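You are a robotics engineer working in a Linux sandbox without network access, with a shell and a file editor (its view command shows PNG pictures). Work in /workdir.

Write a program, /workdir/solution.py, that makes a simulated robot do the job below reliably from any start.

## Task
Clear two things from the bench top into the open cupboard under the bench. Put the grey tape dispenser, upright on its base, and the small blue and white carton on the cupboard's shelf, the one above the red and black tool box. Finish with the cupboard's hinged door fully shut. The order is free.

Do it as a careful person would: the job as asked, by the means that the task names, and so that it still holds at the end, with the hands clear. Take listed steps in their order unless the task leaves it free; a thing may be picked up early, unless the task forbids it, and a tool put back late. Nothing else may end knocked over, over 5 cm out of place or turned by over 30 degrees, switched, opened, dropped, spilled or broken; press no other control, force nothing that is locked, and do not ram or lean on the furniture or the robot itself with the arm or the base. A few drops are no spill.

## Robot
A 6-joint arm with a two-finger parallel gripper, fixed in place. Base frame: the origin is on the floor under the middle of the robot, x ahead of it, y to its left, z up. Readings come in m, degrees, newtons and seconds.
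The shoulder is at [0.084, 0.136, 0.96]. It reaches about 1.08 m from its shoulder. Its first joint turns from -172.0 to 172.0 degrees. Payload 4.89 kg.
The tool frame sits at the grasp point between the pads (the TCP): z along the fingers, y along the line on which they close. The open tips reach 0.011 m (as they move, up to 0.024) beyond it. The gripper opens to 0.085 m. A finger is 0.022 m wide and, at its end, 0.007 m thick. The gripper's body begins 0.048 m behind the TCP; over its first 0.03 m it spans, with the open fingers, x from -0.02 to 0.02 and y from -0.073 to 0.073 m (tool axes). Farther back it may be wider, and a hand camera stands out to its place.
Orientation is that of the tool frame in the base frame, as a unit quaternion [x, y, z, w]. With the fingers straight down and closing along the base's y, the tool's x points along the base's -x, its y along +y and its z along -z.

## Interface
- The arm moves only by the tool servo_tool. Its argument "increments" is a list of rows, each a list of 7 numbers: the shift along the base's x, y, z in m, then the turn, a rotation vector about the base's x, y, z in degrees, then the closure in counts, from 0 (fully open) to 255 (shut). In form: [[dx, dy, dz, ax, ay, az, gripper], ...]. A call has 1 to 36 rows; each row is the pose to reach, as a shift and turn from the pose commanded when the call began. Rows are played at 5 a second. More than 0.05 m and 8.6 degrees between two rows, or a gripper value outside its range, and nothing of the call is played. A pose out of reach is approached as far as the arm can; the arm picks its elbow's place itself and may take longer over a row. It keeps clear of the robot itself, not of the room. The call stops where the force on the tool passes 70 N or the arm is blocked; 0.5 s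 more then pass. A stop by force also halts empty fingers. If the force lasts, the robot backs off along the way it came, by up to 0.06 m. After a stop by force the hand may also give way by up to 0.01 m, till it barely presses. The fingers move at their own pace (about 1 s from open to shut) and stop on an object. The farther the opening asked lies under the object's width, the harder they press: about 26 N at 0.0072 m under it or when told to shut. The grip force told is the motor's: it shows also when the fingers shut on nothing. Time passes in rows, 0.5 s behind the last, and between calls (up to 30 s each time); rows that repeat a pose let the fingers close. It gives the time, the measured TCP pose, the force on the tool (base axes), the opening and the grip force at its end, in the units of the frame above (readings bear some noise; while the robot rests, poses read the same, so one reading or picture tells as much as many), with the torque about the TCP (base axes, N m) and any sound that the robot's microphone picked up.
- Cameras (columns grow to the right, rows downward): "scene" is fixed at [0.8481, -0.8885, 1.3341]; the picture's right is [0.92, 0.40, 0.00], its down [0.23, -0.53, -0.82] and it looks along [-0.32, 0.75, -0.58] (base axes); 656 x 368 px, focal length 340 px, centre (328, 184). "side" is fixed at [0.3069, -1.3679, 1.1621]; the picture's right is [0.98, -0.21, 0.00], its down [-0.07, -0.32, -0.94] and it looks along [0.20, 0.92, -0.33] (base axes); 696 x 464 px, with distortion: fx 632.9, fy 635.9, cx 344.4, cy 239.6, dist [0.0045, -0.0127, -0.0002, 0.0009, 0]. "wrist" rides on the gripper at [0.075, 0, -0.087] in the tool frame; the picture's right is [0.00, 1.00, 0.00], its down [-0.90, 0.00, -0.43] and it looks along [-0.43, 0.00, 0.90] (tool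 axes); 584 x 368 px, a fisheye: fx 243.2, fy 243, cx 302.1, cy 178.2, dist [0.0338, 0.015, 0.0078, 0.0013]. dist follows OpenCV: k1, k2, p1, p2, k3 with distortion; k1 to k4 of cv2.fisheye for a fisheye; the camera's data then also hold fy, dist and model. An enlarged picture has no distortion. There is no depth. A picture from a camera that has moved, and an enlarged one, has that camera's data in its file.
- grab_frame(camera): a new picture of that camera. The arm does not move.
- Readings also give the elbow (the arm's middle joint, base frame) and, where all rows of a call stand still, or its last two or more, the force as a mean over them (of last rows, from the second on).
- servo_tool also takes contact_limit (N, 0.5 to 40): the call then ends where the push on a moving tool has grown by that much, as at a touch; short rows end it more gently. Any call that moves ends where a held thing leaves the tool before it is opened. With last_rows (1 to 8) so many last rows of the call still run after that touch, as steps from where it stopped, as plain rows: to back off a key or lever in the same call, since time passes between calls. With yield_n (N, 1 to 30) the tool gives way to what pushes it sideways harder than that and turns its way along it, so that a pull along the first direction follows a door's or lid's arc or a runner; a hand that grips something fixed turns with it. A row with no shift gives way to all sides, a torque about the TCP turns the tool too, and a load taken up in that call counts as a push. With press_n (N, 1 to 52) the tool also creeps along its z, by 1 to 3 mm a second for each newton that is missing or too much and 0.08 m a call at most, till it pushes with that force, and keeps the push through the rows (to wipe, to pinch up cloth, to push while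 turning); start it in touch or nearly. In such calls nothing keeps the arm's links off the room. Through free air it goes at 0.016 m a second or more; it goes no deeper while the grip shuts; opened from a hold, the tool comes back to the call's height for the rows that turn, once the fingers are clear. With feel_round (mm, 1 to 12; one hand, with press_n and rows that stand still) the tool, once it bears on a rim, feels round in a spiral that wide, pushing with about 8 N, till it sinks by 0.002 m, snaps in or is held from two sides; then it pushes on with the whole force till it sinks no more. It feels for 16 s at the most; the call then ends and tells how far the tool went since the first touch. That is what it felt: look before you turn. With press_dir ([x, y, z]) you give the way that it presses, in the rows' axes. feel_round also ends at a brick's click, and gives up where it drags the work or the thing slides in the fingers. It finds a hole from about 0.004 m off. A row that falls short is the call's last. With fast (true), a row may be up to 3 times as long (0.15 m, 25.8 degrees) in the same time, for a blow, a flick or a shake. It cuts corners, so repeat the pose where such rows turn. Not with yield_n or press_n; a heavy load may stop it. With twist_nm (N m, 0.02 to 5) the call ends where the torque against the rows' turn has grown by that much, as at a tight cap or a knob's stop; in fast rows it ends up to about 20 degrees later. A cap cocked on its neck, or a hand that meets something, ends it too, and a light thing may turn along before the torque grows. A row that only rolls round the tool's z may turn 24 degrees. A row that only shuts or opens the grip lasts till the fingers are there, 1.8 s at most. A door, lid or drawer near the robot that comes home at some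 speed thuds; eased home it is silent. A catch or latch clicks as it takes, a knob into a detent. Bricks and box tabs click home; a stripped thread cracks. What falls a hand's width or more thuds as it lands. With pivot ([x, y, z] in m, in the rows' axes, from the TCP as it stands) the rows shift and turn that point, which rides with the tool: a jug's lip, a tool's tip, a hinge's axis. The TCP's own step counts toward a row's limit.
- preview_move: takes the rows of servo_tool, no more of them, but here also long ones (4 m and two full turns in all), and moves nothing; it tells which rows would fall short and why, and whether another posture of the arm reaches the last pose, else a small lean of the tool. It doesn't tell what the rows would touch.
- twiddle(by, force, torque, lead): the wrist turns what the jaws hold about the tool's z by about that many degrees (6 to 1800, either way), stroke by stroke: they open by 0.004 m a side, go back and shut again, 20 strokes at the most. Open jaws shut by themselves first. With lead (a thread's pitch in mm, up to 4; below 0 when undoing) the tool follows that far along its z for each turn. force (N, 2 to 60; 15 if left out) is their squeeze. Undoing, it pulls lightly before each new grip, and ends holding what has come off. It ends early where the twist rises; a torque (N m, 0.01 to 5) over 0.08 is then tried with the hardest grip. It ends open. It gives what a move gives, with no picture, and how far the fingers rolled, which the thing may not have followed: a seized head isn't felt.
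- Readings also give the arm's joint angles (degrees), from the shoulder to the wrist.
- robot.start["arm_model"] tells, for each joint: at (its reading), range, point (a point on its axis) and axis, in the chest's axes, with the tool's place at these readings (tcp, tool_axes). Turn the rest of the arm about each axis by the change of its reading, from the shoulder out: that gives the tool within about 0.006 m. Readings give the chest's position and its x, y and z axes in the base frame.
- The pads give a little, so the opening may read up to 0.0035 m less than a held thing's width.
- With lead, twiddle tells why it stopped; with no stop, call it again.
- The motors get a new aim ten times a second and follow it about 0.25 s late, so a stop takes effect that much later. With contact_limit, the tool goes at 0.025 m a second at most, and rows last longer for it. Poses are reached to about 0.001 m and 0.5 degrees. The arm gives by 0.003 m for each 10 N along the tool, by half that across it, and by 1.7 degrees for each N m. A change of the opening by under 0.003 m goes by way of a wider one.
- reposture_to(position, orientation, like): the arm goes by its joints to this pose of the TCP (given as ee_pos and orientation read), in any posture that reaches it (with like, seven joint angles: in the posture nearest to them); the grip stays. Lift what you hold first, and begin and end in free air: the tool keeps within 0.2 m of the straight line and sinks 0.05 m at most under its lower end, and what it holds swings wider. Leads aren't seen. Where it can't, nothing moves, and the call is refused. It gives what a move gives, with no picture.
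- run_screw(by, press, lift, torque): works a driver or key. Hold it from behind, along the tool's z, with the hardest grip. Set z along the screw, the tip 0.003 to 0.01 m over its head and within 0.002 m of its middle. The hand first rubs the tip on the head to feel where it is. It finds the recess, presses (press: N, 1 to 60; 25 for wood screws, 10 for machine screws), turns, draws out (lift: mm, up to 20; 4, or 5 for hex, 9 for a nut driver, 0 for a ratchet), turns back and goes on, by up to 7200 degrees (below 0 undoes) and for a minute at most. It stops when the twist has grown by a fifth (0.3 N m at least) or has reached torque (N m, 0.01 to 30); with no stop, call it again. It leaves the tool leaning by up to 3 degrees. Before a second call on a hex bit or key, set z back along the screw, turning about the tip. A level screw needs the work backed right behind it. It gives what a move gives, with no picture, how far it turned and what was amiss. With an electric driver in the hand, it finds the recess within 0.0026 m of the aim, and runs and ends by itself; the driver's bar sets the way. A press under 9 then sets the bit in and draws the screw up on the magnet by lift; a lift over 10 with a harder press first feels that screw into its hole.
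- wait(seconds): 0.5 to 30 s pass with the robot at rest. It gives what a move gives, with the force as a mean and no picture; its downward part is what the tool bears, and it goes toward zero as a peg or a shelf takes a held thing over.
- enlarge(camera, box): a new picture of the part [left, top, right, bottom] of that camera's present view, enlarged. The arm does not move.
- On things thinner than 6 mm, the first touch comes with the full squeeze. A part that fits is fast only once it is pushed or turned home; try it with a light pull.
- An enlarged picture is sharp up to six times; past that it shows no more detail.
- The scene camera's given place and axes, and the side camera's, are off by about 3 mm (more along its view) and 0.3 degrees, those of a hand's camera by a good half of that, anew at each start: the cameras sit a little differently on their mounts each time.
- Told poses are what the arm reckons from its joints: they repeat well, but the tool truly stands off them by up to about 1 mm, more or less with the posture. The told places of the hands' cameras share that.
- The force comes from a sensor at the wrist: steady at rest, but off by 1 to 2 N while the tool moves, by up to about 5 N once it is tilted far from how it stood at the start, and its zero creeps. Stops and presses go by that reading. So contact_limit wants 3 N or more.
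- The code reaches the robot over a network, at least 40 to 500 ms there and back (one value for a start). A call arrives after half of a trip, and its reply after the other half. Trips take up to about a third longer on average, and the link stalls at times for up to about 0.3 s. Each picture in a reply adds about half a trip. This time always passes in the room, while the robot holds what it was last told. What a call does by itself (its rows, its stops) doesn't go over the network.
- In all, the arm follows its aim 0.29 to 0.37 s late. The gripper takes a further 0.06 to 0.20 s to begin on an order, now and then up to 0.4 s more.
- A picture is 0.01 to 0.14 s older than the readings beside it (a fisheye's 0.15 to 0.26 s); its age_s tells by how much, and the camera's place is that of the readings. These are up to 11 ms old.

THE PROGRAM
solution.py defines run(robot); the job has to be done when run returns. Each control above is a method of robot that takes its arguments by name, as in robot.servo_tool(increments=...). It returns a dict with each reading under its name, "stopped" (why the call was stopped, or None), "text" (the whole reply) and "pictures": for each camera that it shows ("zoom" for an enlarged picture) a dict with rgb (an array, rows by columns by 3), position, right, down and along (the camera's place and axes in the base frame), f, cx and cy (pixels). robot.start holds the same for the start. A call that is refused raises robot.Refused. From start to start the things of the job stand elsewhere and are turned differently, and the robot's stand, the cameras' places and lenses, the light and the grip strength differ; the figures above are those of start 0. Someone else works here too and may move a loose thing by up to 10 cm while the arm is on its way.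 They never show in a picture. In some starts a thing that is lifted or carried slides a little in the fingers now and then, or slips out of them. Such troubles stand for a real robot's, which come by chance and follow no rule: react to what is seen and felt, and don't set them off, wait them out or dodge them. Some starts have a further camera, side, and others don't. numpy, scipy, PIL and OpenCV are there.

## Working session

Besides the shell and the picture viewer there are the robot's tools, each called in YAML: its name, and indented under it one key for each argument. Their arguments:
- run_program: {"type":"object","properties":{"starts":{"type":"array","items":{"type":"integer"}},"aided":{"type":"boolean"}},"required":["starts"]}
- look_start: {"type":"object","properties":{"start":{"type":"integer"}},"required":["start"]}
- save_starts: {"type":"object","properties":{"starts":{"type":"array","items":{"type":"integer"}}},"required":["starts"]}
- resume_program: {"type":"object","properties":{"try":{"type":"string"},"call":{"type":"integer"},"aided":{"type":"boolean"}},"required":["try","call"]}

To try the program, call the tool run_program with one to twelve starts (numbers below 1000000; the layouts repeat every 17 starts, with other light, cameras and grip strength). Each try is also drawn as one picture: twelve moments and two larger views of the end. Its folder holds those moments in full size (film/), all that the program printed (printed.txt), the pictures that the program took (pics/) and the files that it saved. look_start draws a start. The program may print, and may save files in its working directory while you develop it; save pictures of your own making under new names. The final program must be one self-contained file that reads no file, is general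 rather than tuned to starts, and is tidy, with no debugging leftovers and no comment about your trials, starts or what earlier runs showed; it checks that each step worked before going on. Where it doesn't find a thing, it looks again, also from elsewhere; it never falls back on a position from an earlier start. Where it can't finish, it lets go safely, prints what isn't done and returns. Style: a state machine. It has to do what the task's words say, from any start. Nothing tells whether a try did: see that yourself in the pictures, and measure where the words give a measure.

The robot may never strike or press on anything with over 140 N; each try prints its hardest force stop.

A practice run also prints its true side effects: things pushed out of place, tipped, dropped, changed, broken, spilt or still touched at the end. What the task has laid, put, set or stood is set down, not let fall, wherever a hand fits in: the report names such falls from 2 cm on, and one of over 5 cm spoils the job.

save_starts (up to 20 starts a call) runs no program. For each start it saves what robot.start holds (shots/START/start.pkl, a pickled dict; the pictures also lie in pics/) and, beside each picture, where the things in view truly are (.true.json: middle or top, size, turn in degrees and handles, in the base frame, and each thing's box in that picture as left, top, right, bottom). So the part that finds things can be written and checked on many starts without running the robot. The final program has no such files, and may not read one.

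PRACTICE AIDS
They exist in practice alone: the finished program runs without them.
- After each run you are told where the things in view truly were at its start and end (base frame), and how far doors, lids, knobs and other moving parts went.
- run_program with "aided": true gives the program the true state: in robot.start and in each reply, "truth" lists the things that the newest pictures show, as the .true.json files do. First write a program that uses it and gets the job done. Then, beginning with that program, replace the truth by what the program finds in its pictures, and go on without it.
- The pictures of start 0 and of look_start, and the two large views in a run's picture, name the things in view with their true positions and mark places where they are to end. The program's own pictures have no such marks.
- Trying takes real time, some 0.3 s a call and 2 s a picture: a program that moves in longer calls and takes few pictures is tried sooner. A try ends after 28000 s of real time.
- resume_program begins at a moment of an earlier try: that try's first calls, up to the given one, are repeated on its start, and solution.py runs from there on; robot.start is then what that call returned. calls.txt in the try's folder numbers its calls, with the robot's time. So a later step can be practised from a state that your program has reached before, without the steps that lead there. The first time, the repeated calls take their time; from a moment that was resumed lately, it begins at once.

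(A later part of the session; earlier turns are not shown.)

```bash
cd /workdir/dev; cat s2_bench.py s3_things.py
```

```text
# ---------------------------------------------------------------- the bench

BENCH_LENGTH, BENCH_FRONT, BENCH_BACK, BENCH_TOP = 2.7, -0.02, 0.88, 0.76
CUPBOARD_WIDTH, BOARD, DOOR_TOP = 0.48, 0.018, 0.726
SHELF_FRONT, SHELF_TOP = 0.04, 0.408


@dataclass(frozen=True)
class Bench:
    """The bench's frame: on the floor under the hinge, u to the right, v into the bench."""
    x: float
    y: float
    yaw: float
    door_angle: float

    def point(self, u, v, z):
        return turn(self.yaw) @ (u, v, z) + (self.x, self.y, 0)

    def local(self, points):
        return (points - self.point(0, 0, 0)) @ turn(self.yaw)

    def box(self, low, high, angle=0.0):
        return Box(low, high, self.point(0, 0, 0), turn(self.yaw + angle))

    def top(self):
        return self.box((-BENCH_LENGTH, BENCH_FRONT, BENCH_TOP - 0.03), (0, BENCH_BACK, BENCH_TOP))

    def carcass(self):
        return self.box((-CUPBOARD_WIDTH, BOARD, 0), (0, BENCH_BACK, BENCH_TOP))

    def drawers(self):
        return self.box((-BENCH_LENGTH, 0, 0), (-2.3, BENCH_BACK, BENCH_TOP))

    def door(self):
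        return self.box((-CUPBOARD_WIDTH, 0, 0.09), (0, BOARD, DOOR_TOP), self.door_angle)

    def obstacles(self):
        """Its boards, and the strips at the back of its top where other things stand."""
        left = -CUPBOARD_WIDTH
        return [self.top(), self.door(),
                self.box((left, BOARD, 0), (left + BOARD, BENCH_BACK, BENCH_TOP)),
                self.box((-BOARD, BOARD, 0), (0, BENCH_BACK, BENCH_TOP)),
                self.box((left, SHELF_FRONT - 0.01, 0), (0, BENCH_BACK, SHELF_TOP)),
                self.box((-0.55, 0.38, BENCH_TOP), (0, BENCH_BACK, BENCH_TOP + 0.08)),
                self.box((-BENCH_LENGTH, 0.5, BENCH_TOP), (0, BENCH_BACK, BENCH_TOP + 0.15))]

    def covers(self, origin, rays):
        parts = (self.top(), self.carcass(), self.drawers(), self.door())
        return np.any([part.is_hit(origin, rays) for part in parts], axis=0)


class Outline:
    """Rays through the wood and the floor in some pictures, to which a bench is fitted."""

    def __init__(self, pictures, count, band=None):
        """Takes `count` rays a picture; with `band`, only that near to where the two meet."""
        self.views = []
        for picture in pictures:
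            kind = picture.wood_or_floor
            chosen = kind != 0
            for side in (-1, 1) if band else ():
                solid = cv2.erode(np.uint8(kind == side), np.ones((3, 3)))
                chosen &= cv2.dilate(solid, np.ones((2 * band + 3,) * 2)) > 0
            pixels = np.random.default_rng(0).permutation(np.argwhere(chosen))[:count]
            if len(pixels):
                self.views.append((picture.origin, picture.rays(pixels[:, ::-1]),
                                   kind[tuple(pixels.T)]))

    def match(self, bench):
        """The share of the wood that this bench covers, less the floor that it covers."""
        covered = sum(kind @ bench.covers(origin, rays) for origin, rays, kind in self.views)
        return covered / max(sum((kind > 0).sum() for *_, kind in self.views), 1)

    def fit(self, make_bench, bounds, seed=0):
        best = differential_evolution(lambda values: -self.match(make_bench(*values)), bounds,
                                      strategy="rand1bin", recombination=0.9, popsize=12,
                                      maxiter=70, tol=1e-3, polish=False, seed=seed)
        return make_bench(*best.x), -best.fun


def locate_bench(pictures, seed):
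    """The bench anywhere round the robot, roughly, and how well it matches."""
    def seen_from_robot(u, v, yaw, door_angle):
        return Bench(*(turn(yaw) @ (u, v, 0))[:2], yaw, door_angle)

    bounds = [(-0.3, 1.3), (0.25, 1.1), (-np.pi, np.pi), (30 * DEG, 115 * DEG)]
    return Outline(pictures, 2000).fit(seen_from_robot, bounds, seed)


def refine_bench(pictures, rough):
    """The bench near a rough guess, from its edges, and how well it matches."""
    bench = rough
    for band, shift, angle in ((12, 0.05, 5 * DEG), (4, 0.012, 1.5 * DEG)):
        middle = np.array([bench.x, bench.y, bench.yaw, bench.door_angle])
        span = np.array([shift, shift, angle, 2 * angle])
        bench, match = Outline(pictures, 4000, band).fit(Bench, np.c_[middle - span, middle + span])
    return bench, match


def measure_door(picture, bench):
    """The bench with its door at the angle that the picture shows."""
    guesses = [replace(bench, door_angle=angle) for angle in np.arange(0, 115, 0.5) * DEG]
    return max(guesses, key=Outline([picture], 20000, 10).match)


# ---------------------------------------------------------------- the two things

def prism(profile, near, far):
    """The corners of a convex side profile (x, z in mm) drawn out from y = near to far."""
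    return np.array([(x, y, z) for x, z in profile for y in (near, far)]) / 1000


def disc(x, z, radius):
    return [(x + radius * np.cos(a), z + radius * np.sin(a)) for a in np.arange(16) * np.pi / 8]


def oblong(left, right, bottom, top):
    return list(product((left, right), (bottom, top)))


def dispenser_parts():
    post = [(-73, 0), (-73, 56), (-60, 57), (-48, 34), (-48, 0)]
    waist = [(-50, 0), (-50, 31), (0, 35), (0, 0)]
    hump = [(-5, 0), (-5, 35), (24, 50), (36, 49), (62, 36), (72, 20), (73, 0)]
    parts = [("plain", prism(oblong(-73, 72, 0, 22), -18, 18)), ("plain", prism(post, -18, 18)),
             ("yellow", prism(disc(28, 40, 32), -9.5, 9.5)),
             ("yellow", prism([(-67, 57), (24, 72)], -9.5, 9.5))]
    for side in (-1, 1):
        parts.append(("any", prism(disc(28, 40, 15), 9.5 * side, 22 * side)))
        parts += [("plain", prism(piece, 18 * side, 28 * side)) for piece in (post, waist, hump)]
    return parts


def carton_parts():
    return [("plain", prism(oblong(-50, 50, 0, 9), -28, 28)),
            ("blue", prism(oblong(-50, 50, 9, 35), -28, 28)),
            ("plain", prism(oblong(-50, 50, 35, 35), -7, 28))]


@dataclass(frozen=True, eq=False)
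class Thing:
    """A thing to put away, in its own frame: x along it, the origin under its middle."""
    name: str
    size: tuple
    parts: list          # (colour, corners) of convex parts; later ones hide earlier ones
    mark: str            # the colour that tells it from other things
    holds: list          # (facing, along, height) as in Grip, with the palm just clear of it

    def box(self, foot, axes):
        length, width, height = self.size
        return Box((-length / 2, -width / 2, 0), (length / 2, width / 2, height), foot, axes)


DISPENSER = Thing("tape dispenser", (0.15, 0.058, 0.072), dispenser_parts(), "yellow",
                  [(np.pi, 0.018, 0.033), (0.0, 0.01, 0.038)])
CARTON = Thing("carton", (0.1, 0.056, 0.035), carton_parts(), "blue",
               [(np.pi, 0.005, 0.027), (0.0, -0.005, 0.027)])
COLOURS = ("none", "any", "plain", "yellow", "blue")


@dataclass
class Sighting:
    """Where a thing stands, and how well it matched a picture there (0: only expected)."""
    thing: Thing
    foot: np.ndarray
    yaw: float
    match: float = 0.0

    def box(self):
        return self.thing.box(self.foot, turn(self.yaw))


def colour_shares(picture):
    """How much each pixel looks like each colour of the things, and like bench or floor."""
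    redness, yellowness = picture.tints
    brightness = picture.rgb[..., 1] / (np.percentile(picture.rgb[picture.usable, 1], 25) + 1)
    wood = max(np.median(redness[picture.usable]), 0.4)  # the redder, the more it tints the rest
    plain = ramp(np.hypot(redness - 0.03, yellowness - 0.03) / wood, 0.45, 0.22)
    yellow = ramp(yellowness - redness, 0.06, 0.14) * ramp(yellowness, 0.12, 0.2)
    blue = ramp(-yellowness, 0.06, 0.2)
    ground = ramp(redness / wood, 0.22, 0.45) * (1 - np.maximum.reduce([plain, yellow, blue]))
    return {"plain": plain * ramp(brightness, 0.6, 1.0), "yellow": yellow, "blue": blue,
            "any": 1 - ground, "ground": ground}


class Patch:
    """A square of a picture, laid flat on a level plane, in which a thing's shape is tried."""
    SIDE, STEP = 240, 0.0012

    def __init__(self, picture, shares, thing, middle):
        self.thing, self.origin, self.middle = thing, picture.origin, middle
        grid = (np.indices((self.SIDE,) * 2)[::-1].reshape(2, -1).T - self.SIDE / 2) * self.STEP
        pixels = picture.pixels(middle + np.c_[grid, np.zeros(len(grid))])
        pixels = np.float32(pixels).reshape(self.SIDE, self.SIDE, 2)

        def flat(layer):
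            return cv2.remap(np.float32(layer * picture.usable), pixels, None, cv2.INTER_LINEAR)

        self.usable, self.ground = flat(1.0), flat(shares["ground"])
        washed_out = 0.5 * shares["plain"]  # under gloss any colour may look plain
        self.gain = {colour: flat(np.maximum(shares[colour], washed_out)) - self.ground
                     for colour in (thing.mark, "plain", "any")}

    def paint(self, foot, yaw):
        """The colours, by number, that the thing would show standing here."""
        canvas, axes = np.zeros((self.SIDE,) * 2, np.uint8), turn(yaw)
        across, drop = (self.origin - foot) @ axes[:, 1], self.origin[2] - self.middle[2]

        def nearness(part):
            low, high = part[1][:2, 1]
            return -abs(across - ((low + high) / 2 if low * high > 0 else 0))

        for colour, points in sorted(self.thing.parts, key=nearness):
            rays = foot + points @ axes.T - self.origin
            flat = self.origin + rays * drop / np.maximum(-rays[:, 2:], 0.01)
            pixels = ((flat - self.middle)[:, :2] / self.STEP + self.SIDE / 2) * 16
            cv2.fillConvexPoly(canvas, cv2.convexHull(pixels.astype(np.int32)),
                               COLOURS.index(colour), shift=4)
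        return canvas

    def tally(self, foot, yaw):
        """For each colour of the thing: the summed gain, the area seen and the whole area."""
        canvas, rows = self.paint(foot, yaw), []
        for colour, gain in self.gain.items():
            mask = cv2.compare(canvas, COLOURS.index(colour), cv2.CMP_EQ)
            means = [cv2.mean(layer, mask)[0] for layer in (gain, self.usable)]
            rows.append(np.array(means + [1]) * cv2.countNonZero(mask))
        return np.array(rows).T

    def misfit(self, guess):
        return -self.tally(*guess)[0].sum()

    def settle(self, foot, yaw, step):
        """The foot and yaw near these at which the thing fits best."""
        guess = np.r_[foot[:2], yaw]
        simplex = guess + np.vstack([np.zeros(3), np.diag([step, step, 15 * step])])
        options = {"initial_simplex": simplex, "xatol": 3e-4, "fatol": 2, "maxfev": 120}
        best = minimize(lambda pose: self.misfit((np.r_[pose[:2], foot[2]], pose[2])),
                        guess, method="Nelder-Mead", options=options).x
        return np.r_[best[:2], foot[2]], wrap(best[2])

    def search(self, height):
        """The best foot and yaw round the patch's middle, with the thing tried both ways round."""
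        shifts = [(0, 0, 0), (0.03, 0, 0), (-0.03, 0, 0), (0, 0.017, 0), (0, -0.017, 0)]
        guesses = [(np.r_[self.middle[:2], height] + turn(yaw) @ shift, yaw)
                   for yaw in np.arange(0, 360, 15) * DEG for shift in shifts]
        first, second, *others = sorted(guesses, key=self.misfit)
        reverse = next(guess for guess in others if abs(wrap(guess[1] - first[1])) > 2)
        settled = [self.settle(*guess, 0.012) for guess in (first, second, reverse)]
        return min(settled, key=self.misfit)

    def colour_match(self, foot, yaw):
        """From 1, where the thing's mark and body are just as expected, down to -1."""
        gain, seen, area = self.tally(foot, yaw)[:, :2]
        return np.mean(gain / np.maximum(seen, 0.15 * area + 1))

    def shape_match(self, foot, yaw):
        """1 where the thing's outline is in view, is filled, and has bare wood all round it."""
        canvas = self.paint(foot, yaw)
        body, inner, outer = (cv2.dilate(canvas, np.ones((size, size))) > 0 for size in (1, 5, 15))
        bare_inside, bare_round = (self.ground[part].sum() / (self.usable[part].sum() + 1)
                                   for part in (body, outer & ~inner))
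        in_view = self.usable[body].sum() / (body.sum() + 1)
        return ramp(in_view, 0.4, 0.8) * ramp(bare_inside, 0.25, 0.05) * ramp(bare_round, 0.3, 0.9)


def find_thing(picture, thing, height, may_be_at, hint=None):
    """The best sighting of a thing standing at this height where `may_be_at` allows, or None.

    It is sought wherever its mark's colour shows, and round the point `hint`.
    """
    def is_searched(point):
        aside, drop = np.hypot(*(point - picture.origin)[:2]), picture.origin[2] - height
        return aside < 1.15 * drop and may_be_at(point)

    shares, tall = colour_shares(picture), thing.size[2] * UP
    marked = np.uint8((shares[thing.mark] > 0.5) & picture.usable)
    _, _, stats, centres = cv2.connectedComponentsWithStats(
        cv2.morphologyEx(marked, cv2.MORPH_CLOSE, np.ones((3, 3))))
    spots, areas = picture.at_height(centres, height + 0.85 * tall[2]), stats[:, cv2.CC_STAT_AREA]
    spots = [spots[i] for i in np.argsort(-areas) if i and areas[i] > 25]
    spots = spots if hint is None else [hint + tall / 2] + spots
    sightings = []
    for spot in list(filter(is_searched, spots))[:5]:
        foot, yaw = Patch(picture, shares, thing, spot).search(height)
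        patch = Patch(picture, shares, thing, foot + tall / 2)
        foot, yaw = patch.settle(foot, yaw, 0.004)
        if is_searched(foot):
            match = patch.colour_match(foot, yaw) * patch.shape_match(foot, yaw)
            sightings.append(Sighting(thing, foot, yaw, match))
    return max(sightings, key=lambda sighting: sighting.match, default=None)
```

```bash
cd /workdir/dev; cat s4_arm.py s5_plan.py
```

```text
# ---------------------------------------------------------------- the arm

WIDE_OPEN = 0.085


@dataclass
class Pose:
    """A pose of the tool whose fingers close along a level line.

    The camera's side faces `heading`, and the fingers lean that way from straight down by `lean`.
    """
    position: np.ndarray
    heading: float
    lean: float

    @property
    def axes(self):
        ahead = level(self.heading)
        x = np.cos(self.lean) * ahead + np.sin(self.lean) * UP
        z = np.sin(self.lean) * ahead - np.cos(self.lean) * UP
        return np.column_stack([x, level(self.heading - np.pi / 2), z])

    def moved(self, ahead=0.0, up=0.0):
        return replace(self, position=self.position + ahead * level(self.heading) + up * UP)

    def drawn_back(self, distance):
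        return replace(self, position=self.position - distance * self.axes[:, 2])

    def at_least(self, height):
        return self.moved(up=max(height - self.position[2], 0))


@dataclass(frozen=True)
class Grip:
    """How the tool stands to a thing that it holds across its width."""
    thing: Thing
    width: float         # between the fingers
    facing: float        # the tool's heading from the thing's x
    along: float         # the grasp point along the thing's x
    height: float        # the grasp point over the thing's foot
    lean: float

    def pose(self, foot, yaw):
        """The tool's pose when the thing stands level at this place."""
        return Pose(foot + self.along * level(yaw) + self.height * UP, yaw + self.facing, self.lean)

    def thing_at(self, pose):
        """The thing's foot and axes when the tool is at this pose."""
        own = self.pose(np.zeros(3), 0.0)
        axes = pose.axes @ own.axes.T
        return pose.position - axes @ own.position, axes

    def corners(self, pose):
        return self.thing.box(*self.thing_at(pose)).corners()

    def rods(self, pose):
        return [(back, front, 0.0) for back, front in zip(*np.split(self.corners(pose), 2))]

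    def is_ready(self, picture, pose):
        """Whether the hand's camera shows the thing between the open fingers, as planned."""
        foot, axes = self.thing_at(pose)
        middle = foot + self.thing.size[2] / 2 * UP
        patch = Patch(picture, colour_shares(picture), self.thing, middle)
        seen_foot, yaw = patch.settle(foot, bearing(axes[:, 0]), 0.006)
        return np.linalg.norm(seen_foot - foot) < 0.015 and patch.colour_match(seen_foot, yaw) > 0.4


class Arm:
    """The arm's reach and shape, with the elbow up and the wrist as it is at the start."""
    JOINTS = [0, 1, 3, 4, 5, 6]
    LEVER = 0.3          # turns the angle left to a joint's stop into a gap

    def __init__(self, start):
        model = start["arm_model"]
        point, axis = np.array(model["point"])[self.JOINTS], np.array(model["axis"])[self.JOINTS]
        self.base = point[0] + start["chest position"]
        self.upper_arm, self.forearm = np.linalg.norm(
            np.cross(np.diff(point[1:4], axis=0), axis[1]), axis=1)
        self.offset = (point[4] - point[0]) @ axis[1]
        self.wrist = abs((point[5] - point[4]) @ axis[4])
        self.hand = (model["tcp"] - point[4]) @ axis[5]
        self.low, self.high = np.array(model["range"])[self.JOINTS].T * DEG
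        self.stand = [Box((-0.22, -0.12, 0.72), (0.17, 0.12, 0.8), np.zeros(3), np.eye(3)),
                      Box((-0.14, -0.08, -1), (0.08, 0.08, 0.08), self.base, np.eye(3))]

    def plane(self, pose):
        """The bearing of the arm's upright plane."""
        centre = pose.drawn_back(self.hand).position - self.base
        return bearing(centre) - np.arcsin(min(self.offset / np.hypot(*centre[:2]), 1))

    def swivel(self, pose):
        """The heading from the arm's plane; the last joint's stops lie near 0 and a full turn."""
        return (pose.heading - self.plane(pose)) % (2 * np.pi)

    def pose_with(self, position, swivel, lean):
        out = position - self.base
        aside = (self.offset + self.hand * np.sin(lean) * np.sin(swivel)) / np.hypot(*out[:2])
        return Pose(position, bearing(out) - np.arcsin(np.clip(aside, -1, 1)) + swivel, lean)

    def between(self, start, end, shares):
        """Poses on the straight way, turning the way round that the last joint allows."""
        first, last = (np.r_[pose.position, self.swivel(pose), pose.lean] for pose in (start, end))
        return [self.pose_with(row[:3], *row[3:]) for row in first + np.outer(shares, last - first)]

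    def steps(self, start, end, shift, angle):
        """Into how many steps of this size the straight way falls."""
        poses = self.between(start, end, np.linspace(0, 1, 9))
        swing = 8 * abs(wrap(np.diff([pose.heading for pose in poses]))).max()
        return 1 + int(max(np.linalg.norm(end.position - start.position) / shift,
                           np.hypot(swing, end.lean - start.lean) / angle))

    def rods(self, pose):
        """The links as rods (end, end, radius), and the gap left to the end of the reach."""
        plane, along = self.plane(pose), pose.axes[:, 2]
        out, side = level(plane), level(plane + np.pi / 2)
        pitch = np.arctan2(-along @ out, -along[2])
        link = np.cos(pitch) * out - np.sin(pitch) * UP
        centre = pose.position - self.hand * along
        knee = centre - self.wrist * link
        wrist = knee - self.offset * side
        reach = wrist - self.base
        cosine = ((reach @ reach - self.upper_arm ** 2 - self.forearm ** 2)
                  / (2 * self.upper_arm * self.forearm))
        bend = np.arccos(np.clip(cosine, -1, 1))
        stoop = np.arctan2(reach @ out, reach[2]) - np.arctan2(
            self.forearm * np.sin(bend), self.upper_arm + self.forearm * cosine)
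        roll = np.arctan2(np.cross(link, along) @ pose.axes[:, 0], -link @ pose.axes[:, 0])
        joints = np.array([plane, stoop, bend, stoop + bend - pitch, np.arccos(along @ side), roll])
        spare = min(self.upper_arm + self.forearm - np.linalg.norm(reach),
                    self.LEVER * np.minimum(joints - self.low, self.high - joints).min())
        elbow = self.base + self.upper_arm * (np.sin(stoop) * out + np.cos(stoop) * UP)
        outer_elbow = elbow + self.offset * side
        return [(outer_elbow - (elbow - self.base) / 2, outer_elbow, 0.06),
                (outer_elbow + 0.02 * side, elbow, 0.06), (elbow, wrist, 0.047),
                (wrist - 0.02 * side, knee, 0.045), (knee - 0.025 * link, centre, 0.045),
                (centre - 0.028 * along, pose.position - 0.125 * along, 0.044)], spare

    @staticmethod
    def hand_rods(pose, opening):
        """The hand's camera, its cable box, and its knuckles and fingers, as rods."""
        rods = [((0.04, 0, -0.12), (0.08, 0, -0.098), 0.021),
                ((-0.044, 0, -0.09), (-0.044, 0, -0.11), 0.02)]
        for side in (-1, 1):
            pad = side * opening / 2
            rods += [((0, pad + side * 0.013, -0.04), (0, side * 0.05, -0.085), 0.02),
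                     ((0, pad, -0.025), (0, pad, 0.004), 0.012)]
        axes = pose.axes
        return [(pose.position + axes @ a, pose.position + axes @ b, r) for a, b, r in rods]

    def room(self, stops, obstacles, opening, grip=None):
        """The least gap, to an obstacle or the end of the reach, on the way through some poses."""
        poses, rods, gaps = list(stops[-1:]), [], []
        for start, end in zip(stops, stops[1:]):
            count = self.steps(start, end, 0.02, 8 * DEG)
            poses += self.between(start, end, np.arange(count) / count)
        for pose in poses:
            links, spare = self.rods(pose)
            rods += links + self.hand_rods(pose, opening) + (grip.rods(pose) if grip else [])
            gaps.append(spare)
        starts, ends, radii = map(np.array, zip(*rods))
        points = np.linspace(starts, ends, 10)
        return min(gaps + [(box.distance(points) - radii).min() for box in obstacles + self.stand])


class Hand:
    """Moves the tool and keeps the robot's newest readings."""
    OPEN, SHUT = 0, 255
    ROWS = 36

    def __init__(self, robot, arm):
        self.robot, self.arm = robot, arm
        self.reply, self.closure = robot.start, self.OPEN

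    @property
    def pose(self):
        axes = Rotation.from_quat(self.reply["orientation"]).as_matrix()
        heading = bearing(axes[:, 1]) + np.pi / 2
        lean = np.arctan2(axes[:, 2] @ level(heading), -axes[2, 2])
        return Pose(np.array(self.reply["ee_pos"]), heading, lean)

    @property
    def opening(self):
        return self.reply["grip_width"]

    @property
    def is_empty(self):
        return self.opening < 0.005 or self.reply["gripper_force"] < 5

    def has(self, grip):
        return not self.is_empty and abs(self.opening - grip.width) < 0.006

    def play(self, poses, **options):
        """One row for each pose. Tells whether they all ran."""
        position, facing = self.reply["ee_pos"], Rotation.from_quat(self.reply["orientation"])
        rows = [(pose.position - position).tolist()
                + (Rotation.from_matrix(pose.axes) * facing.inv()).as_rotvec(degrees=True).tolist()
                + [self.closure] for pose in poses]
        self.reply = self.robot.servo_tool(increments=rows, **options)
        return not self.reply["stopped"]

    def move(self, goal, shift):
        """Eases straight to a pose, by `shift` a row at most. Tells whether it got there."""
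        start = self.pose
        rows = 2 + int(1.5 * self.arm.steps(start, goal, shift, 7 * DEG))
        calls = -(-rows // self.ROWS)
        time = np.linspace(0, 1, 1 - (-rows // calls))[1:]
        eased = time ** 2 * (3 - 2 * time)
        return all(self.play(self.arm.between(start, goal, (call + eased) / calls))
                   for call in range(calls))

    def feel(self, goal, force, shift=0.005):
        """Goes slowly toward a pose. Tells whether it was stopped on the way."""
        start = self.pose
        rows = min(self.arm.steps(start, goal, shift, 2 * DEG), self.ROWS)
        poses = self.arm.between(start, goal, np.arange(1, rows + 1) / rows)
        return not self.play(poses, contact_limit=force)

    def set_fingers(self, closure):
        self.closure = closure
        self.play([self.pose] * 8)

    def settle(self, seconds):
        self.reply = self.robot.wait(seconds=seconds)

    def look(self, camera="wrist"):
        self.settle(0.5)
        return Picture({**self.reply, **self.robot.grab_frame(camera=camera)}, camera)


# ---------------------------------------------------------------- planning

class Setback(Exception):
    """A step did not work."""


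def is_low(point):
    """Whether a point lies at the cupboard's level, not the bench top's."""
    return point[2] < BENCH_TOP - 0.12


def board_height(point):
    """The height at which things stand, at the level of this point."""
    return SHELF_TOP if is_low(point) else BENCH_TOP


class Planner:
    """Keeps what has been seen, and chooses poses and routes that stay clear of it."""
    ROOM, LEAST_ROOM = 0.011, 0.002
    LEANS = (43 * DEG, 47 * DEG)     # at these the wrist fits under the bench top
    SAG = 0.03                       # room under a carried thing, in case it slides

    def __init__(self, arm, bench):
        self.arm, self.bench = arm, bench
        self.seen = {}               # the newest sighting of each thing that is not in the hand

    def room(self, stops, opening=WIDE_OPEN, grip=None, but=None):
        things = [sighting.box() for thing, sighting in self.seen.items() if thing is not but]
        return self.arm.room(stops, self.bench.obstacles() + things, opening, grip)

    def choose(self, options, room, what, enough=ROOM):
        """The first option with room enough, or else the one with the most."""
        best, most = None, min(self.LEAST_ROOM, enough)
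        for option in options:
            gap = room(option)
            if gap >= enough:
                return option
            if gap > most:
                best, most = option, gap
        if best is None:
            raise Setback(f"no room for {what}")
        return best

    def is_over_board(self, point):
        """Whether the shelf or the bench top would bear a thing let down from this point."""
        u, v, _ = self.bench.local(point)
        return u < -0.03 and v > (SHELF_FRONT if is_low(point) else BENCH_FRONT) + 0.02

    def facing_bench(self, u, v, z, lean):
        return Pose(self.bench.point(u, v, z), self.bench.yaw + np.pi / 2, lean)

    def before_robot(self, u, v, z):
        """A point of the bench's frame, with u counted from the robot."""
        return self.bench.point(self.bench.local(self.arm.base)[0] + u, v, z)

    # ---- views for the hand's camera

    def cupboard_views(self):
        return [self.facing_bench(u, v, BENCH_TOP + 0.26, 25 * DEG)
                for u, v in ((-0.3, -0.38), (-0.2, -0.08))]

    def bench_views(self):
        places = ((0, 0.07, 0.28, 25), (0.2, 0.08, 0.24, 50), (-0.15, 0.1, 0.24, 60),
                  (0.05, 0.2, 0.22, 140), (0.42, 0.06, 0.24, 60))
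        views = (self.arm.pose_with(self.before_robot(u, v, BENCH_TOP + z), swivel * DEG, 27 * DEG)
                 for u, v, z, swivel in places)
        return (view for view in views if self.room([view]) > self.ROOM)

    def shelf_views(self):
        places = ((-0.24, 0.04, 0.125), (-0.19, -0.03, 0.15), (-0.3, 0.02, 0.125))
        views = (self.facing_bench(u, v, SHELF_TOP + z, 50 * DEG) for u, v, z in places)
        return (view for view in views if self.room([view]) > self.ROOM)

    def door_view(self):
        return self.facing_bench(-0.3, -0.2, BENCH_TOP + 0.18, 30 * DEG)

    # ---- routes through free air

    def cruise(self, grip):
        """The tool's height at which it, or what it holds, passes over the things on the bench."""
        if grip is None:
            return BENCH_TOP + 0.14
        tops = [sighting.foot[2] + thing.size[2] for thing, sighting in self.seen.items()]
        return max(tops + [BENCH_TOP + 0.02]) + self.SAG + grip.height

    def routes(self, start, goal, grip):
        """Ways from one pose to another, the plainest first."""
        def way_up(pose, height):
            if not is_low(pose.position):
                raised = pose.at_least(height)
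                return [pose, raised] if self.arm.rods(raised)[1] > self.LEAST_ROOM else [pose]
            mouth = self.facing_bench(-0.21, -0.14, SHELF_TOP + 0.13, pose.lean)
            edge = [self.facing_bench(-0.3, 0.06, height, pose.lean)] if grip else []
            return [pose, mouth, mouth.at_least(height)] + edge

        if is_low(start.position) and is_low(goal.position):
            yield from ([start, goal], way_up(start, 0)[:2] + [goal])
            return
        for height in self.cruise(grip) + np.array([0, 0.05, 0.12]):
            out, back = way_up(start, height), way_up(goal, height)[::-1]
            yield out + back
            near = self.before_robot(0.1, 0.03, height)
            turns = [self.arm.pose_with(near, self.arm.swivel(pose), pose.lean)
                     for pose in (out[-1], back[0])]
            yield out + turns + back

    def route(self, start, goal, opening, grip):
        """The poses to go through, from the start on, to reach a goal."""
        def room(stops):
            return self.room(stops, opening, grip)

        enough = min(self.ROOM, room([start]) - 0.002, max(room([goal]) - 0.002, 0.001))
        return self.choose(self.routes(start, goal, grip), room, "the arm's way", enough)[1:]

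    # ---- close work

    def way_onto_shelf(self, pose):
        over = pose.moved(up=self.SAG)
        return [pose.moved(-0.14, 0.075), over.moved(-0.05, 0.005), over, pose]

    def grasp(self, things):
        """A grip on one of these things, and the poses by which the open hand comes to it."""
        def options():
            for skew, thing, lean in product((0, 4, -4, 8, -8), things, self.LEANS):
                sighting = self.seen[thing]
                for grip in (Grip(thing, thing.size[1], *hold, lean) for hold in thing.holds):
                    pose = grip.pose(sighting.foot, sighting.yaw)
                    pose = replace(pose, heading=pose.heading + skew * DEG)
                    low = is_low(pose.position)
                    yield grip, self.way_onto_shelf(pose) if low else [pose.drawn_back(0.1), pose]

        def room(option):
            grip, way = option
            lifted = [] if is_low(way[-1].position) else [way[-1].at_least(self.cruise(grip))]
            return self.room(way + lifted, but=grip.thing)

        return self.choose(options(), room, "a grasp")

    def place(self, grip, tried):
        """The poses by which a held thing comes to a free place on the shelf, not one tried."""
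        def options():
            for heading, u in product((90, 80, 100, 70), (-0.17, -0.19, -0.32, -0.34, -0.3, -0.21,
                                                          -0.25, -0.36, -0.14, -0.11)):
                pose = grip.pose(self.bench.point(u, 0.155, SHELF_TOP),
                                 self.bench.yaw + heading * DEG - grip.facing)
                if all(np.linalg.norm(pose.position - old.position) > 0.05 for old in tried):
                    yield self.way_onto_shelf(pose)

        def room(way):
            return min(self.room(way[:-1], grip=grip), self.room(way[-1:]))

        return self.choose(options(), room, "a place on the shelf")

    def at_door(self, angle, radius):
        """The pose with the shut fingertips on the outer face of the door at this angle."""
        share = ramp(angle, 85 * DEG, 10 * DEG)
        lean, direction = share * 50 * DEG, self.bench.yaw + angle
        hinge = self.bench.point(0, 0, DOOR_TOP - 0.026 - 0.02 * share)
        tips = 0.024 * np.sin(lean) + 0.011 * np.cos(lean)
        return Pose(hinge - radius * level(direction), direction + np.pi / 2, lean).moved(-tips)

    def door_arc(self):
        """The poses that push the door from just outside it to ajar, and last to shut."""
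        first = max(self.bench.door_angle, 5 * DEG) + 7 * DEG
        angles = np.r_[np.arange(5 * DEG, first, DEG)[::-1], 0]
        arcs = ([self.at_door(angle, radius) for angle in angles] for radius in (0.33, 0.26, 0.2))
        return self.choose(arcs, lambda arc: self.arm.room(arc, [self.bench.top()], 0), "the door")
```

```bash
cd /workdir/dev; cat s6_job.py s9_debug.py; cat q3.py; cat ed.py; cat t4.py
```

```text
# ---------------------------------------------------------------- the job

class State(Enum):
    """The job's states; each value names the method of Job that does it and gives the next."""
    FIND_BENCH = "find_bench"
    FIND_THINGS = "find_things"
    APPROACH = "approach"
    GRASP = "grasp"
    LIFT = "lift"
    CARRY = "carry"
    SET_DOWN = "set_down"
    CHECK_SHELF = "check_shelf"
    SHUT_DOOR = "shut_door"
    CHECK_DOOR = "check_door"
    RECOVER = "recover"
    PUT_BACK = "put_back"
    FINISH = "finish"


class Job:
    THINGS = (DISPENSER, CARTON)
    BENCH, DOOR = "bench", "door"
    GOOD_MATCH, FAIR_MATCH = 0.5, 0.3    # for a thing in a new place, and where it was expected
    MOST_SETBACKS = 5

    def __init__(self, robot):
        self.robot = robot
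        self.arm = Arm(robot.start)
        self.hand = Hand(robot, self.arm)
        self.home = self.hand.pose
        self.plan = None             # the Planner, once the bench is found
        self.work = self.BENCH       # what is being worked on: BENCH, a thing or DOOR
        self.setbacks = Counter()    # for each such piece of work
        self.grip = None             # how the thing is to be held
        self.held = None             # that grip, while the thing is in the fingers
        self.way_to_grasp = []       # the poses by which the open hand comes to that grip
        self.way_back = []           # the poses that lead back to where the thing was taken from
        self.places_tried = []       # on the shelf, with the present grip
        self.trail = []              # the poses by which the hand came in from free air
        self.door_felt_home = self.door_shut = False

    def run(self):
        state = State.FIND_BENCH
        while state:
            try:
                state = getattr(self, state.value)()
            except (Setback, self.robot.Refused) as setback:
                print(f"{state.name}: {setback}")
                self.setbacks[self.work] += 1
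                stuck = self.setbacks[self.work] > self.MOST_SETBACKS + 2
                state = State.FINISH if stuck else State.RECOVER

    def is_given_up(self, work):
        return self.setbacks[work] >= self.MOST_SETBACKS

    # ---- moving

    def check_held(self):
        if self.held and not self.hand.has(self.held):
            raise Setback(f"the {self.work.name} slipped")

    def move(self, goal, shift=0.045):
        if self.arm.steps(self.hand.pose, goal, 0.002, DEG) == 1:
            return
        arrived = self.hand.move(goal, min(shift, 0.03) if self.held else shift)
        self.check_held()
        if not arrived:
            raise Setback(self.hand.reply["stopped"])

    def travel(self, goal):
        for stop in self.plan.route(self.hand.pose, goal, self.hand.opening, self.held):
            self.move(stop)

    def creep(self, stops, force=10, shift=0.005):
        """Feels its way through some poses, leaving a trail. Tells whether it met something."""
        for stop in stops:
            self.trail.append(self.hand.pose)
            met = self.hand.feel(stop, force, shift)
            self.check_held()
            if met:
                return True
        return False

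    def withdraw(self):
        while self.trail:
            self.move(self.trail[-1], 0.015)
            self.trail.pop()

    def let_go(self):
        """Opens the fingers, and notes where the thing that they held should now be."""
        if self.held:
            foot, axes = self.held.thing_at(self.hand.pose)
            foot[2] = board_height(self.hand.pose.position)
            if self.plan.is_over_board(foot):
                self.plan.seen[self.work] = Sighting(self.work, foot, bearing(axes[:, 0]))
        self.held = None
        self.hand.set_fingers(Hand.OPEN)
        if self.hand.opening < WIDE_OPEN - 0.005:
            raise Setback("the fingers did not open")

    def lower(self):
        """Lowers the held thing till the board under it bears it."""
        board = board_height(self.hand.pose.position)
        over = self.hand.pose.position[2] - self.grip.height - board
        borne = self.creep([self.hand.pose.moved(up=-over - 0.012)], 12, 0.002)
        if not borne or self.hand.pose.position[2] > board + self.work.size[2] + Planner.SAG:
            raise Setback(f"the {self.work.name} was not felt to come to rest")

    # ---- looking

    def spot(self, picture, thing):
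        """Tells whether the picture shows the thing standing under the hand, and notes where."""
        low, earlier = is_low(self.hand.pose.position), self.plan.seen.get(thing)
        left, front = (-CUPBOARD_WIDTH, SHELF_FRONT) if low else (-BENCH_LENGTH, BENCH_FRONT)
        hint = earlier.foot if earlier and is_low(earlier.foot) == low else None

        def may_be_at(point):
            u, v, _ = self.plan.bench.local(point)
            return left < u < 0 and front - 0.015 < v < 0.5

        sighting = find_thing(picture, thing, SHELF_TOP if low else BENCH_TOP, may_be_at, hint)
        if sighting is None:
            return False
        expected = hint is not None and np.linalg.norm(sighting.foot - hint) < 0.015
        if sighting.match < (self.FAIR_MATCH if expected else self.GOOD_MATCH):
            return False
        self.plan.seen[thing] = sighting
        return True

    def search(self, things, views):
        """Looks from one view after another till all these things are seen. Gives the others."""
        for view in views:
            if not things:
                break
            self.travel(view)
            picture = self.hand.look()
            things = [thing for thing in things if not self.spot(picture, thing)]
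        return things

    def on_shelf(self):
        return [thing for thing, sighting in self.plan.seen.items() if is_low(sighting.foot)]

    def is_stowed(self, thing):
        """Whether the thing was last seen standing on the shelf, and wholly so."""
        if self.plan is None or thing not in self.on_shelf():
            return False
        sighting = self.plan.seen[thing]
        depth = self.plan.bench.local(sighting.box().corners())[:, 1].min()
        return sighting.match > 0 and depth > SHELF_FRONT

    def unstowed(self):
        return [thing for thing in self.THINGS if not self.is_stowed(thing)]

    # ---- states

    def find_bench(self):
        attempt = self.setbacks[self.BENCH]
        swing = (0, -20, 20)[attempt % 3] * DEG
        self.move(Pose(turn(swing) @ self.home.position, self.home.heading + swing, self.home.lean))
        fixed = "side" if attempt % 2 and "side" in self.robot.start["pictures"] else "scene"
        rough, match = locate_bench([self.hand.look(fixed), self.hand.look()], attempt)
        if match < 0.75:
            raise Setback("the bench is not to be seen")
        self.plan, pictures = Planner(self.arm, rough), []
        for view in self.plan.cupboard_views():
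            self.travel(view)
            pictures.append(self.hand.look())
        self.plan.bench, match = refine_bench(pictures, rough)
        if match < 0.45:
            raise Setback("the cupboard's edges are not where they were expected")
        return State.FIND_THINGS

    def find_things(self):
        wanted = [thing for thing in self.unstowed() if not self.is_given_up(thing)]
        if not wanted:
            return State.SHUT_DOOR
        self.work = wanted[0]
        views = [self.plan.bench_views(), self.plan.shelf_views()]
        if self.work in self.on_shelf():
            views.reverse()
        missing = self.search(wanted, chain(*views))
        to_move = [thing for thing in wanted if thing not in missing and not self.is_stowed(thing)]
        if to_move:
            self.work = to_move[0]
            self.grip, self.way_to_grasp = self.plan.grasp(to_move)
            self.work = self.grip.thing
            return State.APPROACH
        if missing:
            self.work = missing[0]
            raise Setback(f"the {self.work.name} is not to be seen")
        return State.SHUT_DOOR

    def approach(self):
        for _ in range(4):
            aim = self.way_to_grasp[-1]
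            self.travel(self.way_to_grasp[0])
            picture = self.hand.look()
            if self.work not in [thing for thing in self.unstowed() if self.spot(picture, thing)]:
                raise Setback(f"the {self.work.name} is not where it was")
            self.grip, self.way_to_grasp = self.plan.grasp([self.work])
            if self.arm.steps(aim, self.way_to_grasp[-1], 0.012, 6 * DEG) == 1:
                return State.GRASP
        raise Setback(f"the {self.work.name} does not keep its place")

    def grasp(self):
        first, *others = self.way_to_grasp
        self.move(first)
        self.creep(others, 8)
        if np.linalg.norm(self.hand.pose.position - others[-1].position) > 0.006:
            raise Setback("the fingers met something on their way")
        if not self.grip.is_ready(self.hand.look(), self.hand.pose):
            raise Setback(f"the {self.work.name} is not between the fingers")
        self.hand.set_fingers(Hand.SHUT)
        if not self.hand.has(self.grip):
            raise Setback(f"the fingers did not close on the {self.work.name}'s sides")
        self.held, self.places_tried = self.grip, []
        del self.plan.seen[self.work]
        return State.LIFT

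    def lift(self):
        if not is_low(self.hand.pose.position):
            self.trail = [self.hand.pose.at_least(self.plan.cruise(self.held))]
        self.way_back = list(self.trail)
        self.withdraw()
        return State.CARRY

    def carry(self):
        self.travel(self.plan.place(self.held, self.places_tried)[0])
        for thing in self.on_shelf():  # it may have been moved meanwhile
            picture = self.hand.look()
            picture.leave_out(self.held.corners(self.hand.pose), 6)
            self.spot(picture, thing)
        return State.SET_DOWN

    def set_down(self):
        first, *others, place = self.plan.place(self.held, self.places_tried)
        self.places_tried.append(place)
        self.travel(first)
        if self.creep(others):
            raise Setback("something is in the way in the cupboard")
        self.lower()
        self.let_go()
        self.withdraw()
        return State.CHECK_SHELF

    def check_shelf(self):
        for thing in self.search(self.on_shelf(), self.plan.shelf_views()):
            self.plan.seen[thing].match = 0.0
        if not self.is_stowed(self.work):
            raise Setback(f"the {self.work.name} is not seen standing on the shelf")
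        return State.FIND_THINGS

    def shut_door(self):
        self.work = self.DOOR
        *arc, shut = self.plan.door_arc()
        self.travel(arc[0].moved(up=0.18))
        self.hand.set_fingers(Hand.SHUT)
        self.move(arc[0].moved(up=0.07))
        if self.creep(arc[:1], 8):
            raise Setback("the fingers met something beside the door")
        parts = np.array_split(arc, 1 + len(arc) // Hand.ROWS)
        swung = all(self.hand.play(part, contact_limit=20) for part in parts)
        stopped = swung and self.hand.feel(shut.moved(0.015), 15, 0.002)
        at_frame = np.linalg.norm(self.hand.pose.position - shut.position) < 0.012
        self.door_felt_home = stopped and at_frame
        pushed_to = wrap(self.hand.pose.heading - shut.heading)
        self.plan.bench = replace(self.plan.bench, door_angle=pushed_to)
        away = self.hand.pose.moved(-0.08)
        self.trail = [away.moved(up=0.18), away]
        self.withdraw()
        return State.CHECK_DOOR

    def check_door(self):
        self.travel(self.plan.door_view())
        self.let_go()
        self.plan.bench = measure_door(self.hand.look(), self.plan.bench)
        self.door_shut = self.door_felt_home and self.plan.bench.door_angle < 1.2 * DEG
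        if not self.door_shut:
            raise Setback("the door is not both felt and seen to be shut")
        return State.FINISH

    def recover(self):
        """Gets the hand into free air after a setback, and picks what to try next."""
        self.hand.settle(1.0)
        if not self.held or self.hand.is_empty:
            self.let_go()
        elif not self.hand.has(self.grip):  # the fingers have caught a slipping thing by its top
            self.held = replace(self.grip, width=self.hand.opening, height=self.work.size[2])
            return State.PUT_BACK
        self.withdraw()
        again = not self.is_given_up(self.work)
        if self.held:
            return State.CARRY if again and len(self.places_tried) < 2 else State.PUT_BACK
        if self.work in self.THINGS:
            return State.FIND_THINGS
        if again:
            return State.FIND_BENCH if self.work == self.BENCH else State.SHUT_DOOR
        return State.FINISH

    def put_back(self):
        """Sets the thing down where it was taken from or, if it is badly held, where it is."""
        foot, _ = self.held.thing_at(self.hand.pose)
        if self.hand.has(self.grip) or not self.plan.is_over_board(foot):
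            self.travel(self.way_back[0])
            self.creep(self.way_back[1:])
        self.lower()
        self.let_go()
        self.withdraw()
        return State.FIND_THINGS

    def finish(self):
        left = [f"the {thing.name} is not seen standing on the shelf"
                for thing in self.unstowed()]
        left += [f"the {self.work.name} could not be set down anywhere"] if self.held else []
        left += [] if self.door_shut else ["the door is not known to be shut"]
        print("Not done: " + "; ".join(left) if left else "Done.")


def run(robot):
    Job(robot).run()


# ======== practice-only logging ========
import pickle
_LOG=[];_PICS=[];_S={}
def _p(*a): _LOG.append(' '.join(str(x) for x in a))
def _truth(r):
    o=''
    for t in r.get('truth') or []:
        if t['name'] in('tape dispenser','spare parts carton') and 'ee_pos' in r:
            d=np.array(t['centre'])-r['ee_pos']
            if np.linalg.norm(d)<.09:
                A=Rotation.from_quat(r['orientation']).as_matrix();h=bearing(A[:,1])+np.pi/2
                o+=f" <{t['name'][:4]} rel {(d@turn(h)*1000).round().astype(int)} tilt {t['tilt']} yaw {wrap(t['yaw']*DEG-h,np.pi)/DEG:.0f} z {t['foot_top_z'][0]}>"
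            elif _S.get(t['name'])!=t['centre']: o+=f" <{t['name'][:4]} {t['centre']} yaw {t['yaw']} tilt {t['tilt']}>"
            _S[t['name']]=t['centre']
    return o
class _Proxy:
    def __init__(s,r): s.r=r; s.start=r.start; s.Refused=r.Refused; s.n=0; s.last=r.start
    def __getattr__(s,name):
        def f(**kw):
            r=getattr(s.r,name)(**kw); s.n+=1
            if name=='grab_frame':
                _PICS.append({**s.last,**r,'n':s.n,'state':_S.get('state')}); _p(f'  {s.n} pic#{len(_PICS)-1}',_truth({**s.last,**r}))
            else:
                s.last=r
                if name!='wait' or r.get('heard'): _p(f"  {s.n} t{r['clock']} r{len(kw.get('increments',[]))} {kw.get('contact_limit','')} {np.round(r['ee_pos'],3)} F{r['contact_force']} w{r['grip_width']} g{r['gripper_force']} {(r['stopped'] or '')[:60]} {r.get('heard','')}",_truth(r))
            return r
        return f
def _fmt(x):
    if isinstance(x,tuple): return ' '.join(_fmt(i) for i in x)
    if isinstance(x,Sighting): return f'{x.thing.name} {x.foot.round(3)} yaw {x.yaw/DEG:.1f} match {x.match:.2f}'
    if isinstance(x,Bench): return f'{x.x:.4f} {x.y:.4f} {x.yaw/DEG:.2f} door {x.door_angle/DEG:.1f}'
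    if isinstance(x,Grip): return f'facing {x.facing/DEG:.0f} along {x.along:.4f} h {x.height:.4f} lean {x.lean/DEG:.1f}'
    return f'{x:.2f}' if isinstance(x,float) else str(x)
def _wrapf(f,name):
    def g(*a,**k):
        r=f(*a,**k); _p('   =',name,_fmt(r)); return r
    return g
for _n in('locate_bench','refine_bench','measure_door','find_thing'): globals()[_n]=_wrapf(globals()[_n],_n)
Grip.is_ready=_wrapf(Grip.is_ready,'is_ready')
def _wraps(f,name):
    def g(self):
        _p(name); _S['state']=name
        try: return f(self)
        except Exception as e: _p('!!',repr(e)); raise
    return g
for _s in State: setattr(Job,_s.value,_wraps(getattr(Job,_s.value),_s.name))
_run=run
def run(robot):
    try: _run(_Proxy(robot))
    finally:
        open('log.txt','w').write('\n'.join(_LOG)+'\n'); pickle.dump(_PICS,open('pics.pkl','wb'))
import os,sys,io,contextlib,time; os.environ['OMP_NUM_THREADS']='1'
import sol; from sol import *; from util import *
from multiprocessing import Pool
D=[load(s) for s in range(40)]
def f(seed):
    rng=np.random.default_rng(seed); d,T=D[seed%40]; p,y=bench_truth(T); B=Bench(*p,y,np.pi/2)
    while 1:
        S={t:Sighting(t,B.point(rng.uniform(-1.08,-.47),rng.uniform(.02,.35),BENCH_TOP),rng.uniform(-np.pi,np.pi),.9) for t in(DISPENSER,CARTON)}
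        if MODE=='nudge':
            for t,n in((DISPENSER,'tape dispenser'),(CARTON,'spare parts carton')):
                S[t].foot=np.r_[T[n]['centre'][:2],BENCH_TOP]; S[t].yaw=T[n]['yaw']*DEG
            t=(DISPENSER,CARTON)[rng.integers(2)]; S[t].foot=S[t].foot+rng.uniform(.04,.1)*level(rng.uniform(0,7)); S[t].yaw+=rng.uniform(-.4,.4)
            if B.local(S[t].foot)[1]<.01: continue
        c=S[CARTON].box().corners(); P=np.vstack([np.linspace(a,b,12) for a in c for b in c]); gap=S[DISPENSER].box().distance(P).min()
        if gap>.01: break
    init=[(*B.local(s.foot)[:2].round(2).tolist(),round(s.yaw/DEG)) for t,s in S.items()]
    class R:
        start=d; Refused=KeyError; r=dict(d); rows=0
        def servo_tool(s,increments,contact_limit=None):
            I=np.array(increments); assert len(I)<=36; Z=np.vstack([np.zeros(7),I]); s.rows+=len(I)
            assert np.linalg.norm(np.diff(Z[:,:3],axis=0),axis=1).max()<=.05,'shift'
            Q=Rotation.from_rotvec(Z[:,3:6],degrees=True); m=(Q[1:]*Q[:-1].inv()).magnitude().max()/DEG; assert m<=8.6,('angle',m)
            r=dict(s.r); r['ee_pos']=np.array(r['ee_pos'])+I[-1,:3]; r['orientation']=(Q[-1]*Rotation.from_quat(r['orientation'])).as_quat(); r['stopped']=None
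            if contact_limit==12: r['ee_pos'][2]+=.012; r['stopped']='f'
            if contact_limit==15: r['ee_pos']-=.015*level(y+np.pi/2); r['stopped']='f'
            r['grip_width']=.085 if I[-1,6]==0 else (j.grip.thing.size[1] if j.work!='door' else 0)
            r['gripper_force']=20; s.r=r; return r
        def wait(s,seconds): return s.r
    j=Job(R()); gaps=[]
    sol.locate_bench=lambda *a:(B,1); sol.refine_bench=lambda *a:(B,1); sol.measure_door=lambda *a:replace(B,door_angle=0); Grip.is_ready=lambda *a:True
    j.hand.look=lambda *a:None
    def spot(pic,t):
        if t in j.on_shelf(): S[t]=j.plan.seen[t]; S[t].match=.9
        if is_low(S[t].foot)!=is_low(j.hand.pose.position): return False
        j.plan.seen[t]=S[t]; return True
    j.spot=spot
    def choose(self,options,room,what,*a):
        o=CH(self,options,room,what,*a); gaps.append((round(float(room(o)),4),what,getattr(j.work,'name',j.work),bool(j.held))); return o
    Planner.choose=choose
    o=io.StringIO()
    with contextlib.redirect_stdout(o):
        try: j.run()
        except AssertionError as e: print('ASSERT',e)
    return seed,o.getvalue(),min(gaps),j.robot.rows,round(gap,3),init
CH=Planner.choose; MODE=sys.argv[1]
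if __name__=='__main__':
    R=Pool(2).map(f,eval(sys.argv[2]))
    for r in sorted(R,key=lambda r:(r[1]=='Done.\n',r[2][0]))[:14]: print(r[0],[x[:45] for x in sorted(set(r[1].split('\n')))[1:]],*r[2:])
    print(len(R),np.percentile([r[3] for r in R],[0,50,100]))
def sub(f,a,b,n=1):
    s=open(f).read(); assert a in s,(f,a); open(f,'w').write(s.replace(a,b) if n==0 else s.replace(a,b,n))
def cut(f,a,b,new):
    s=open(f).read(); i=s.index(a); j=s.index(b,i); open(f,'w').write(s[:i]+new+s[j:])
import sys,pickle,glob,os
os.environ['OMP_NUM_THREADS']='1'
import sol
from sol import *; from util import bench_truth
from multiprocessing import Pool
from PIL import Image
cv2.setNumThreads(1)
N={DISPENSER:'tape dispenser',CARTON:'spare parts carton'}
C=[]; SM=Patch.shape_match; INIT=Patch.__init__
def init(s,pic,sh,th,m):
    INIT(s,pic,sh,th,m); g=(np.indices((120,)*2)[::-1].reshape(2,-1).T-60)*s.STEP*2
    s.rgb=cv2.remap(pic.rgb,np.float32(pic.pixels(m+np.c_[g,0*g[:,0]])).reshape(120,120,2),None,1).astype(np.uint8)
def sm(s,foot,yaw):
    r=SM(s,foot,yaw); c=s.colour_match(foot,yaw); cv=s.paint(foot,yaw)
    im=s.rgb.copy(); cv2.drawContours(im,cv2.findContours(np.uint8(cv[::2,::2]>0),0,1)[0],-1,(0,255,0))
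    C.append((Sighting(s.thing,foot,yaw,r*c),np.r_[c,r],np.vstack([im,np.uint8(s.ground[::2,::2,None]*[255,255,255])]))); return r
Patch.shape_match=sm; Patch.__init__=init
def f(run):
    P=pickle.load(open(run+'/pics.pkl','rb')); out=[]
    if 'truth' not in P[0]: return out
    T={t['name']:t for p in P[3::-1] for t in p['truth']}; p,yaw=bench_truth(T); b=Bench(*p,yaw,0)
    for i,r in enumerate(P):
        T.update({t['name']:t for t in r['truth']})
        if 'wrist' not in r['pictures'] or r['state'] not in('FIND_THINGS','APPROACH','CHECK_SHELF'): continue
        pic=Picture(r,'wrist'); h=BENCH_TOP if r['ee_pos'][2]>.75 else SHELF_TOP
        def ok(x):
            u,v,_=b.local(x); l,fr=(-2.7,-.06) if h>.5 else(-.48,.03); return l<u<0 and fr<v<.5 and np.hypot(*(x-pic.origin)[:2])<1.15*(pic.origin[2]-h)
        for th in N:
            t=T.get(N[th]); here=t and abs(t['foot_top_z'][0]-h)<.02; vis=0
            if here:
                c=np.array(t['centre']); px=pic.pixels(c+(np.random.rand(200,3)-.5)*th.size@turn(t['yaw']*DEG).T).astype(int)
                k=(px>=0).all(1)&(px<[584,368]).all(1); vis=pic.usable[px[k,1],px[k,0]].sum()/200*(np.hypot(*(c-pic.origin)[:2])<1.05*(pic.origin[2]-h))
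            C.clear(); find_thing(pic,th,h,ok); best=None
            for s,ft,im in C:
                e=np.r_[np.hypot(*(s.foot-c)[:2])*1000,abs(wrap(s.yaw-t['yaw']*DEG,np.pi*(2 if th is DISPENSER else 1)))/DEG] if here else np.array([999,999])
                row=dict(id=f"{os.path.basename(run).replace('_start','/')}#{i}",th=th.name,h=h,vis=vis,m=float(s.match),e=e,ft=ft,im=im,true=e[0]<12 and e[1]<8,d=np.hypot(*(s.foot-pic.origin)[:2])/(pic.origin[2]-h))
                if not row['true']: out.append(row)
                elif best is None or row['m']>best['m']: best=row
            if best: out.append(best)
            elif vis>.85: out.append(dict(id=f"{os.path.basename(run)}#{i}",th=th.name,h=h,vis=vis,m=-1,e=np.zeros(2),ft=np.zeros(6),im=np.zeros((240,120,3),np.uint8),true=True,d=0))
    return out
if __name__=='__main__':
    runs=[r for a in sys.argv[1:] for r in sorted(glob.glob('/workdir/runs/'+a)) if os.path.exists(r+'/pics.pkl')]
    R=sum(Pool(2).map(f,runs,1),[]); rows=[]; pickle.dump(R,open('/tmp/R.pkl','wb'))
    for n in('tape dispenser','carton'):
        A=[r for r in R if r['th']==n]; V=sorted([r for r in A if r['true'] and r['vis']>.85],key=lambda r:r['m']); F=sorted([r for r in A if not r['true'] and r['e'][0]>40],key=lambda r:-r['m'])
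        W=sorted([r for r in A if not r['true'] and r['e'][0]<=40 and r['m']>max([v['m'] for v in A if v['true'] and v['id']==r['id']]+[-9])],key=lambda r:-r['m'])
        print(n,len(V),'match',np.percentile([r['m'] for r in V],[0,2,10,50]).round(2),'err',np.percentile([r['e'] for r in V],[50,95,100],axis=0).round(1).T.tolist(),'ft p2',np.percentile([r['ft'] for r in V],2,axis=0).round(2))
        for L,k in((V,'low'),(F,'false'),(W,'askew')):
            for r in L[:2 if L is W else 4]: print('  ',k,r['id'],r['h'],f"{r['m']:.2f} colour,shape",r['ft'].round(2),f"d {r['d']:.1f}",r['e'].round() if L is W else '')
        for L in (V,F):
            ims=[cv2.putText(r['im'].copy(),f"{r['id']} {r['m']:.2f}",(1,10),0,.35,(255,255,0)) for r in L[:11]]; rows.append(np.hstack(ims+[ims[0]*0]*(11-len(ims))))
    Image.fromarray(np.vstack(rows)).save('/tmp/a.png')
```

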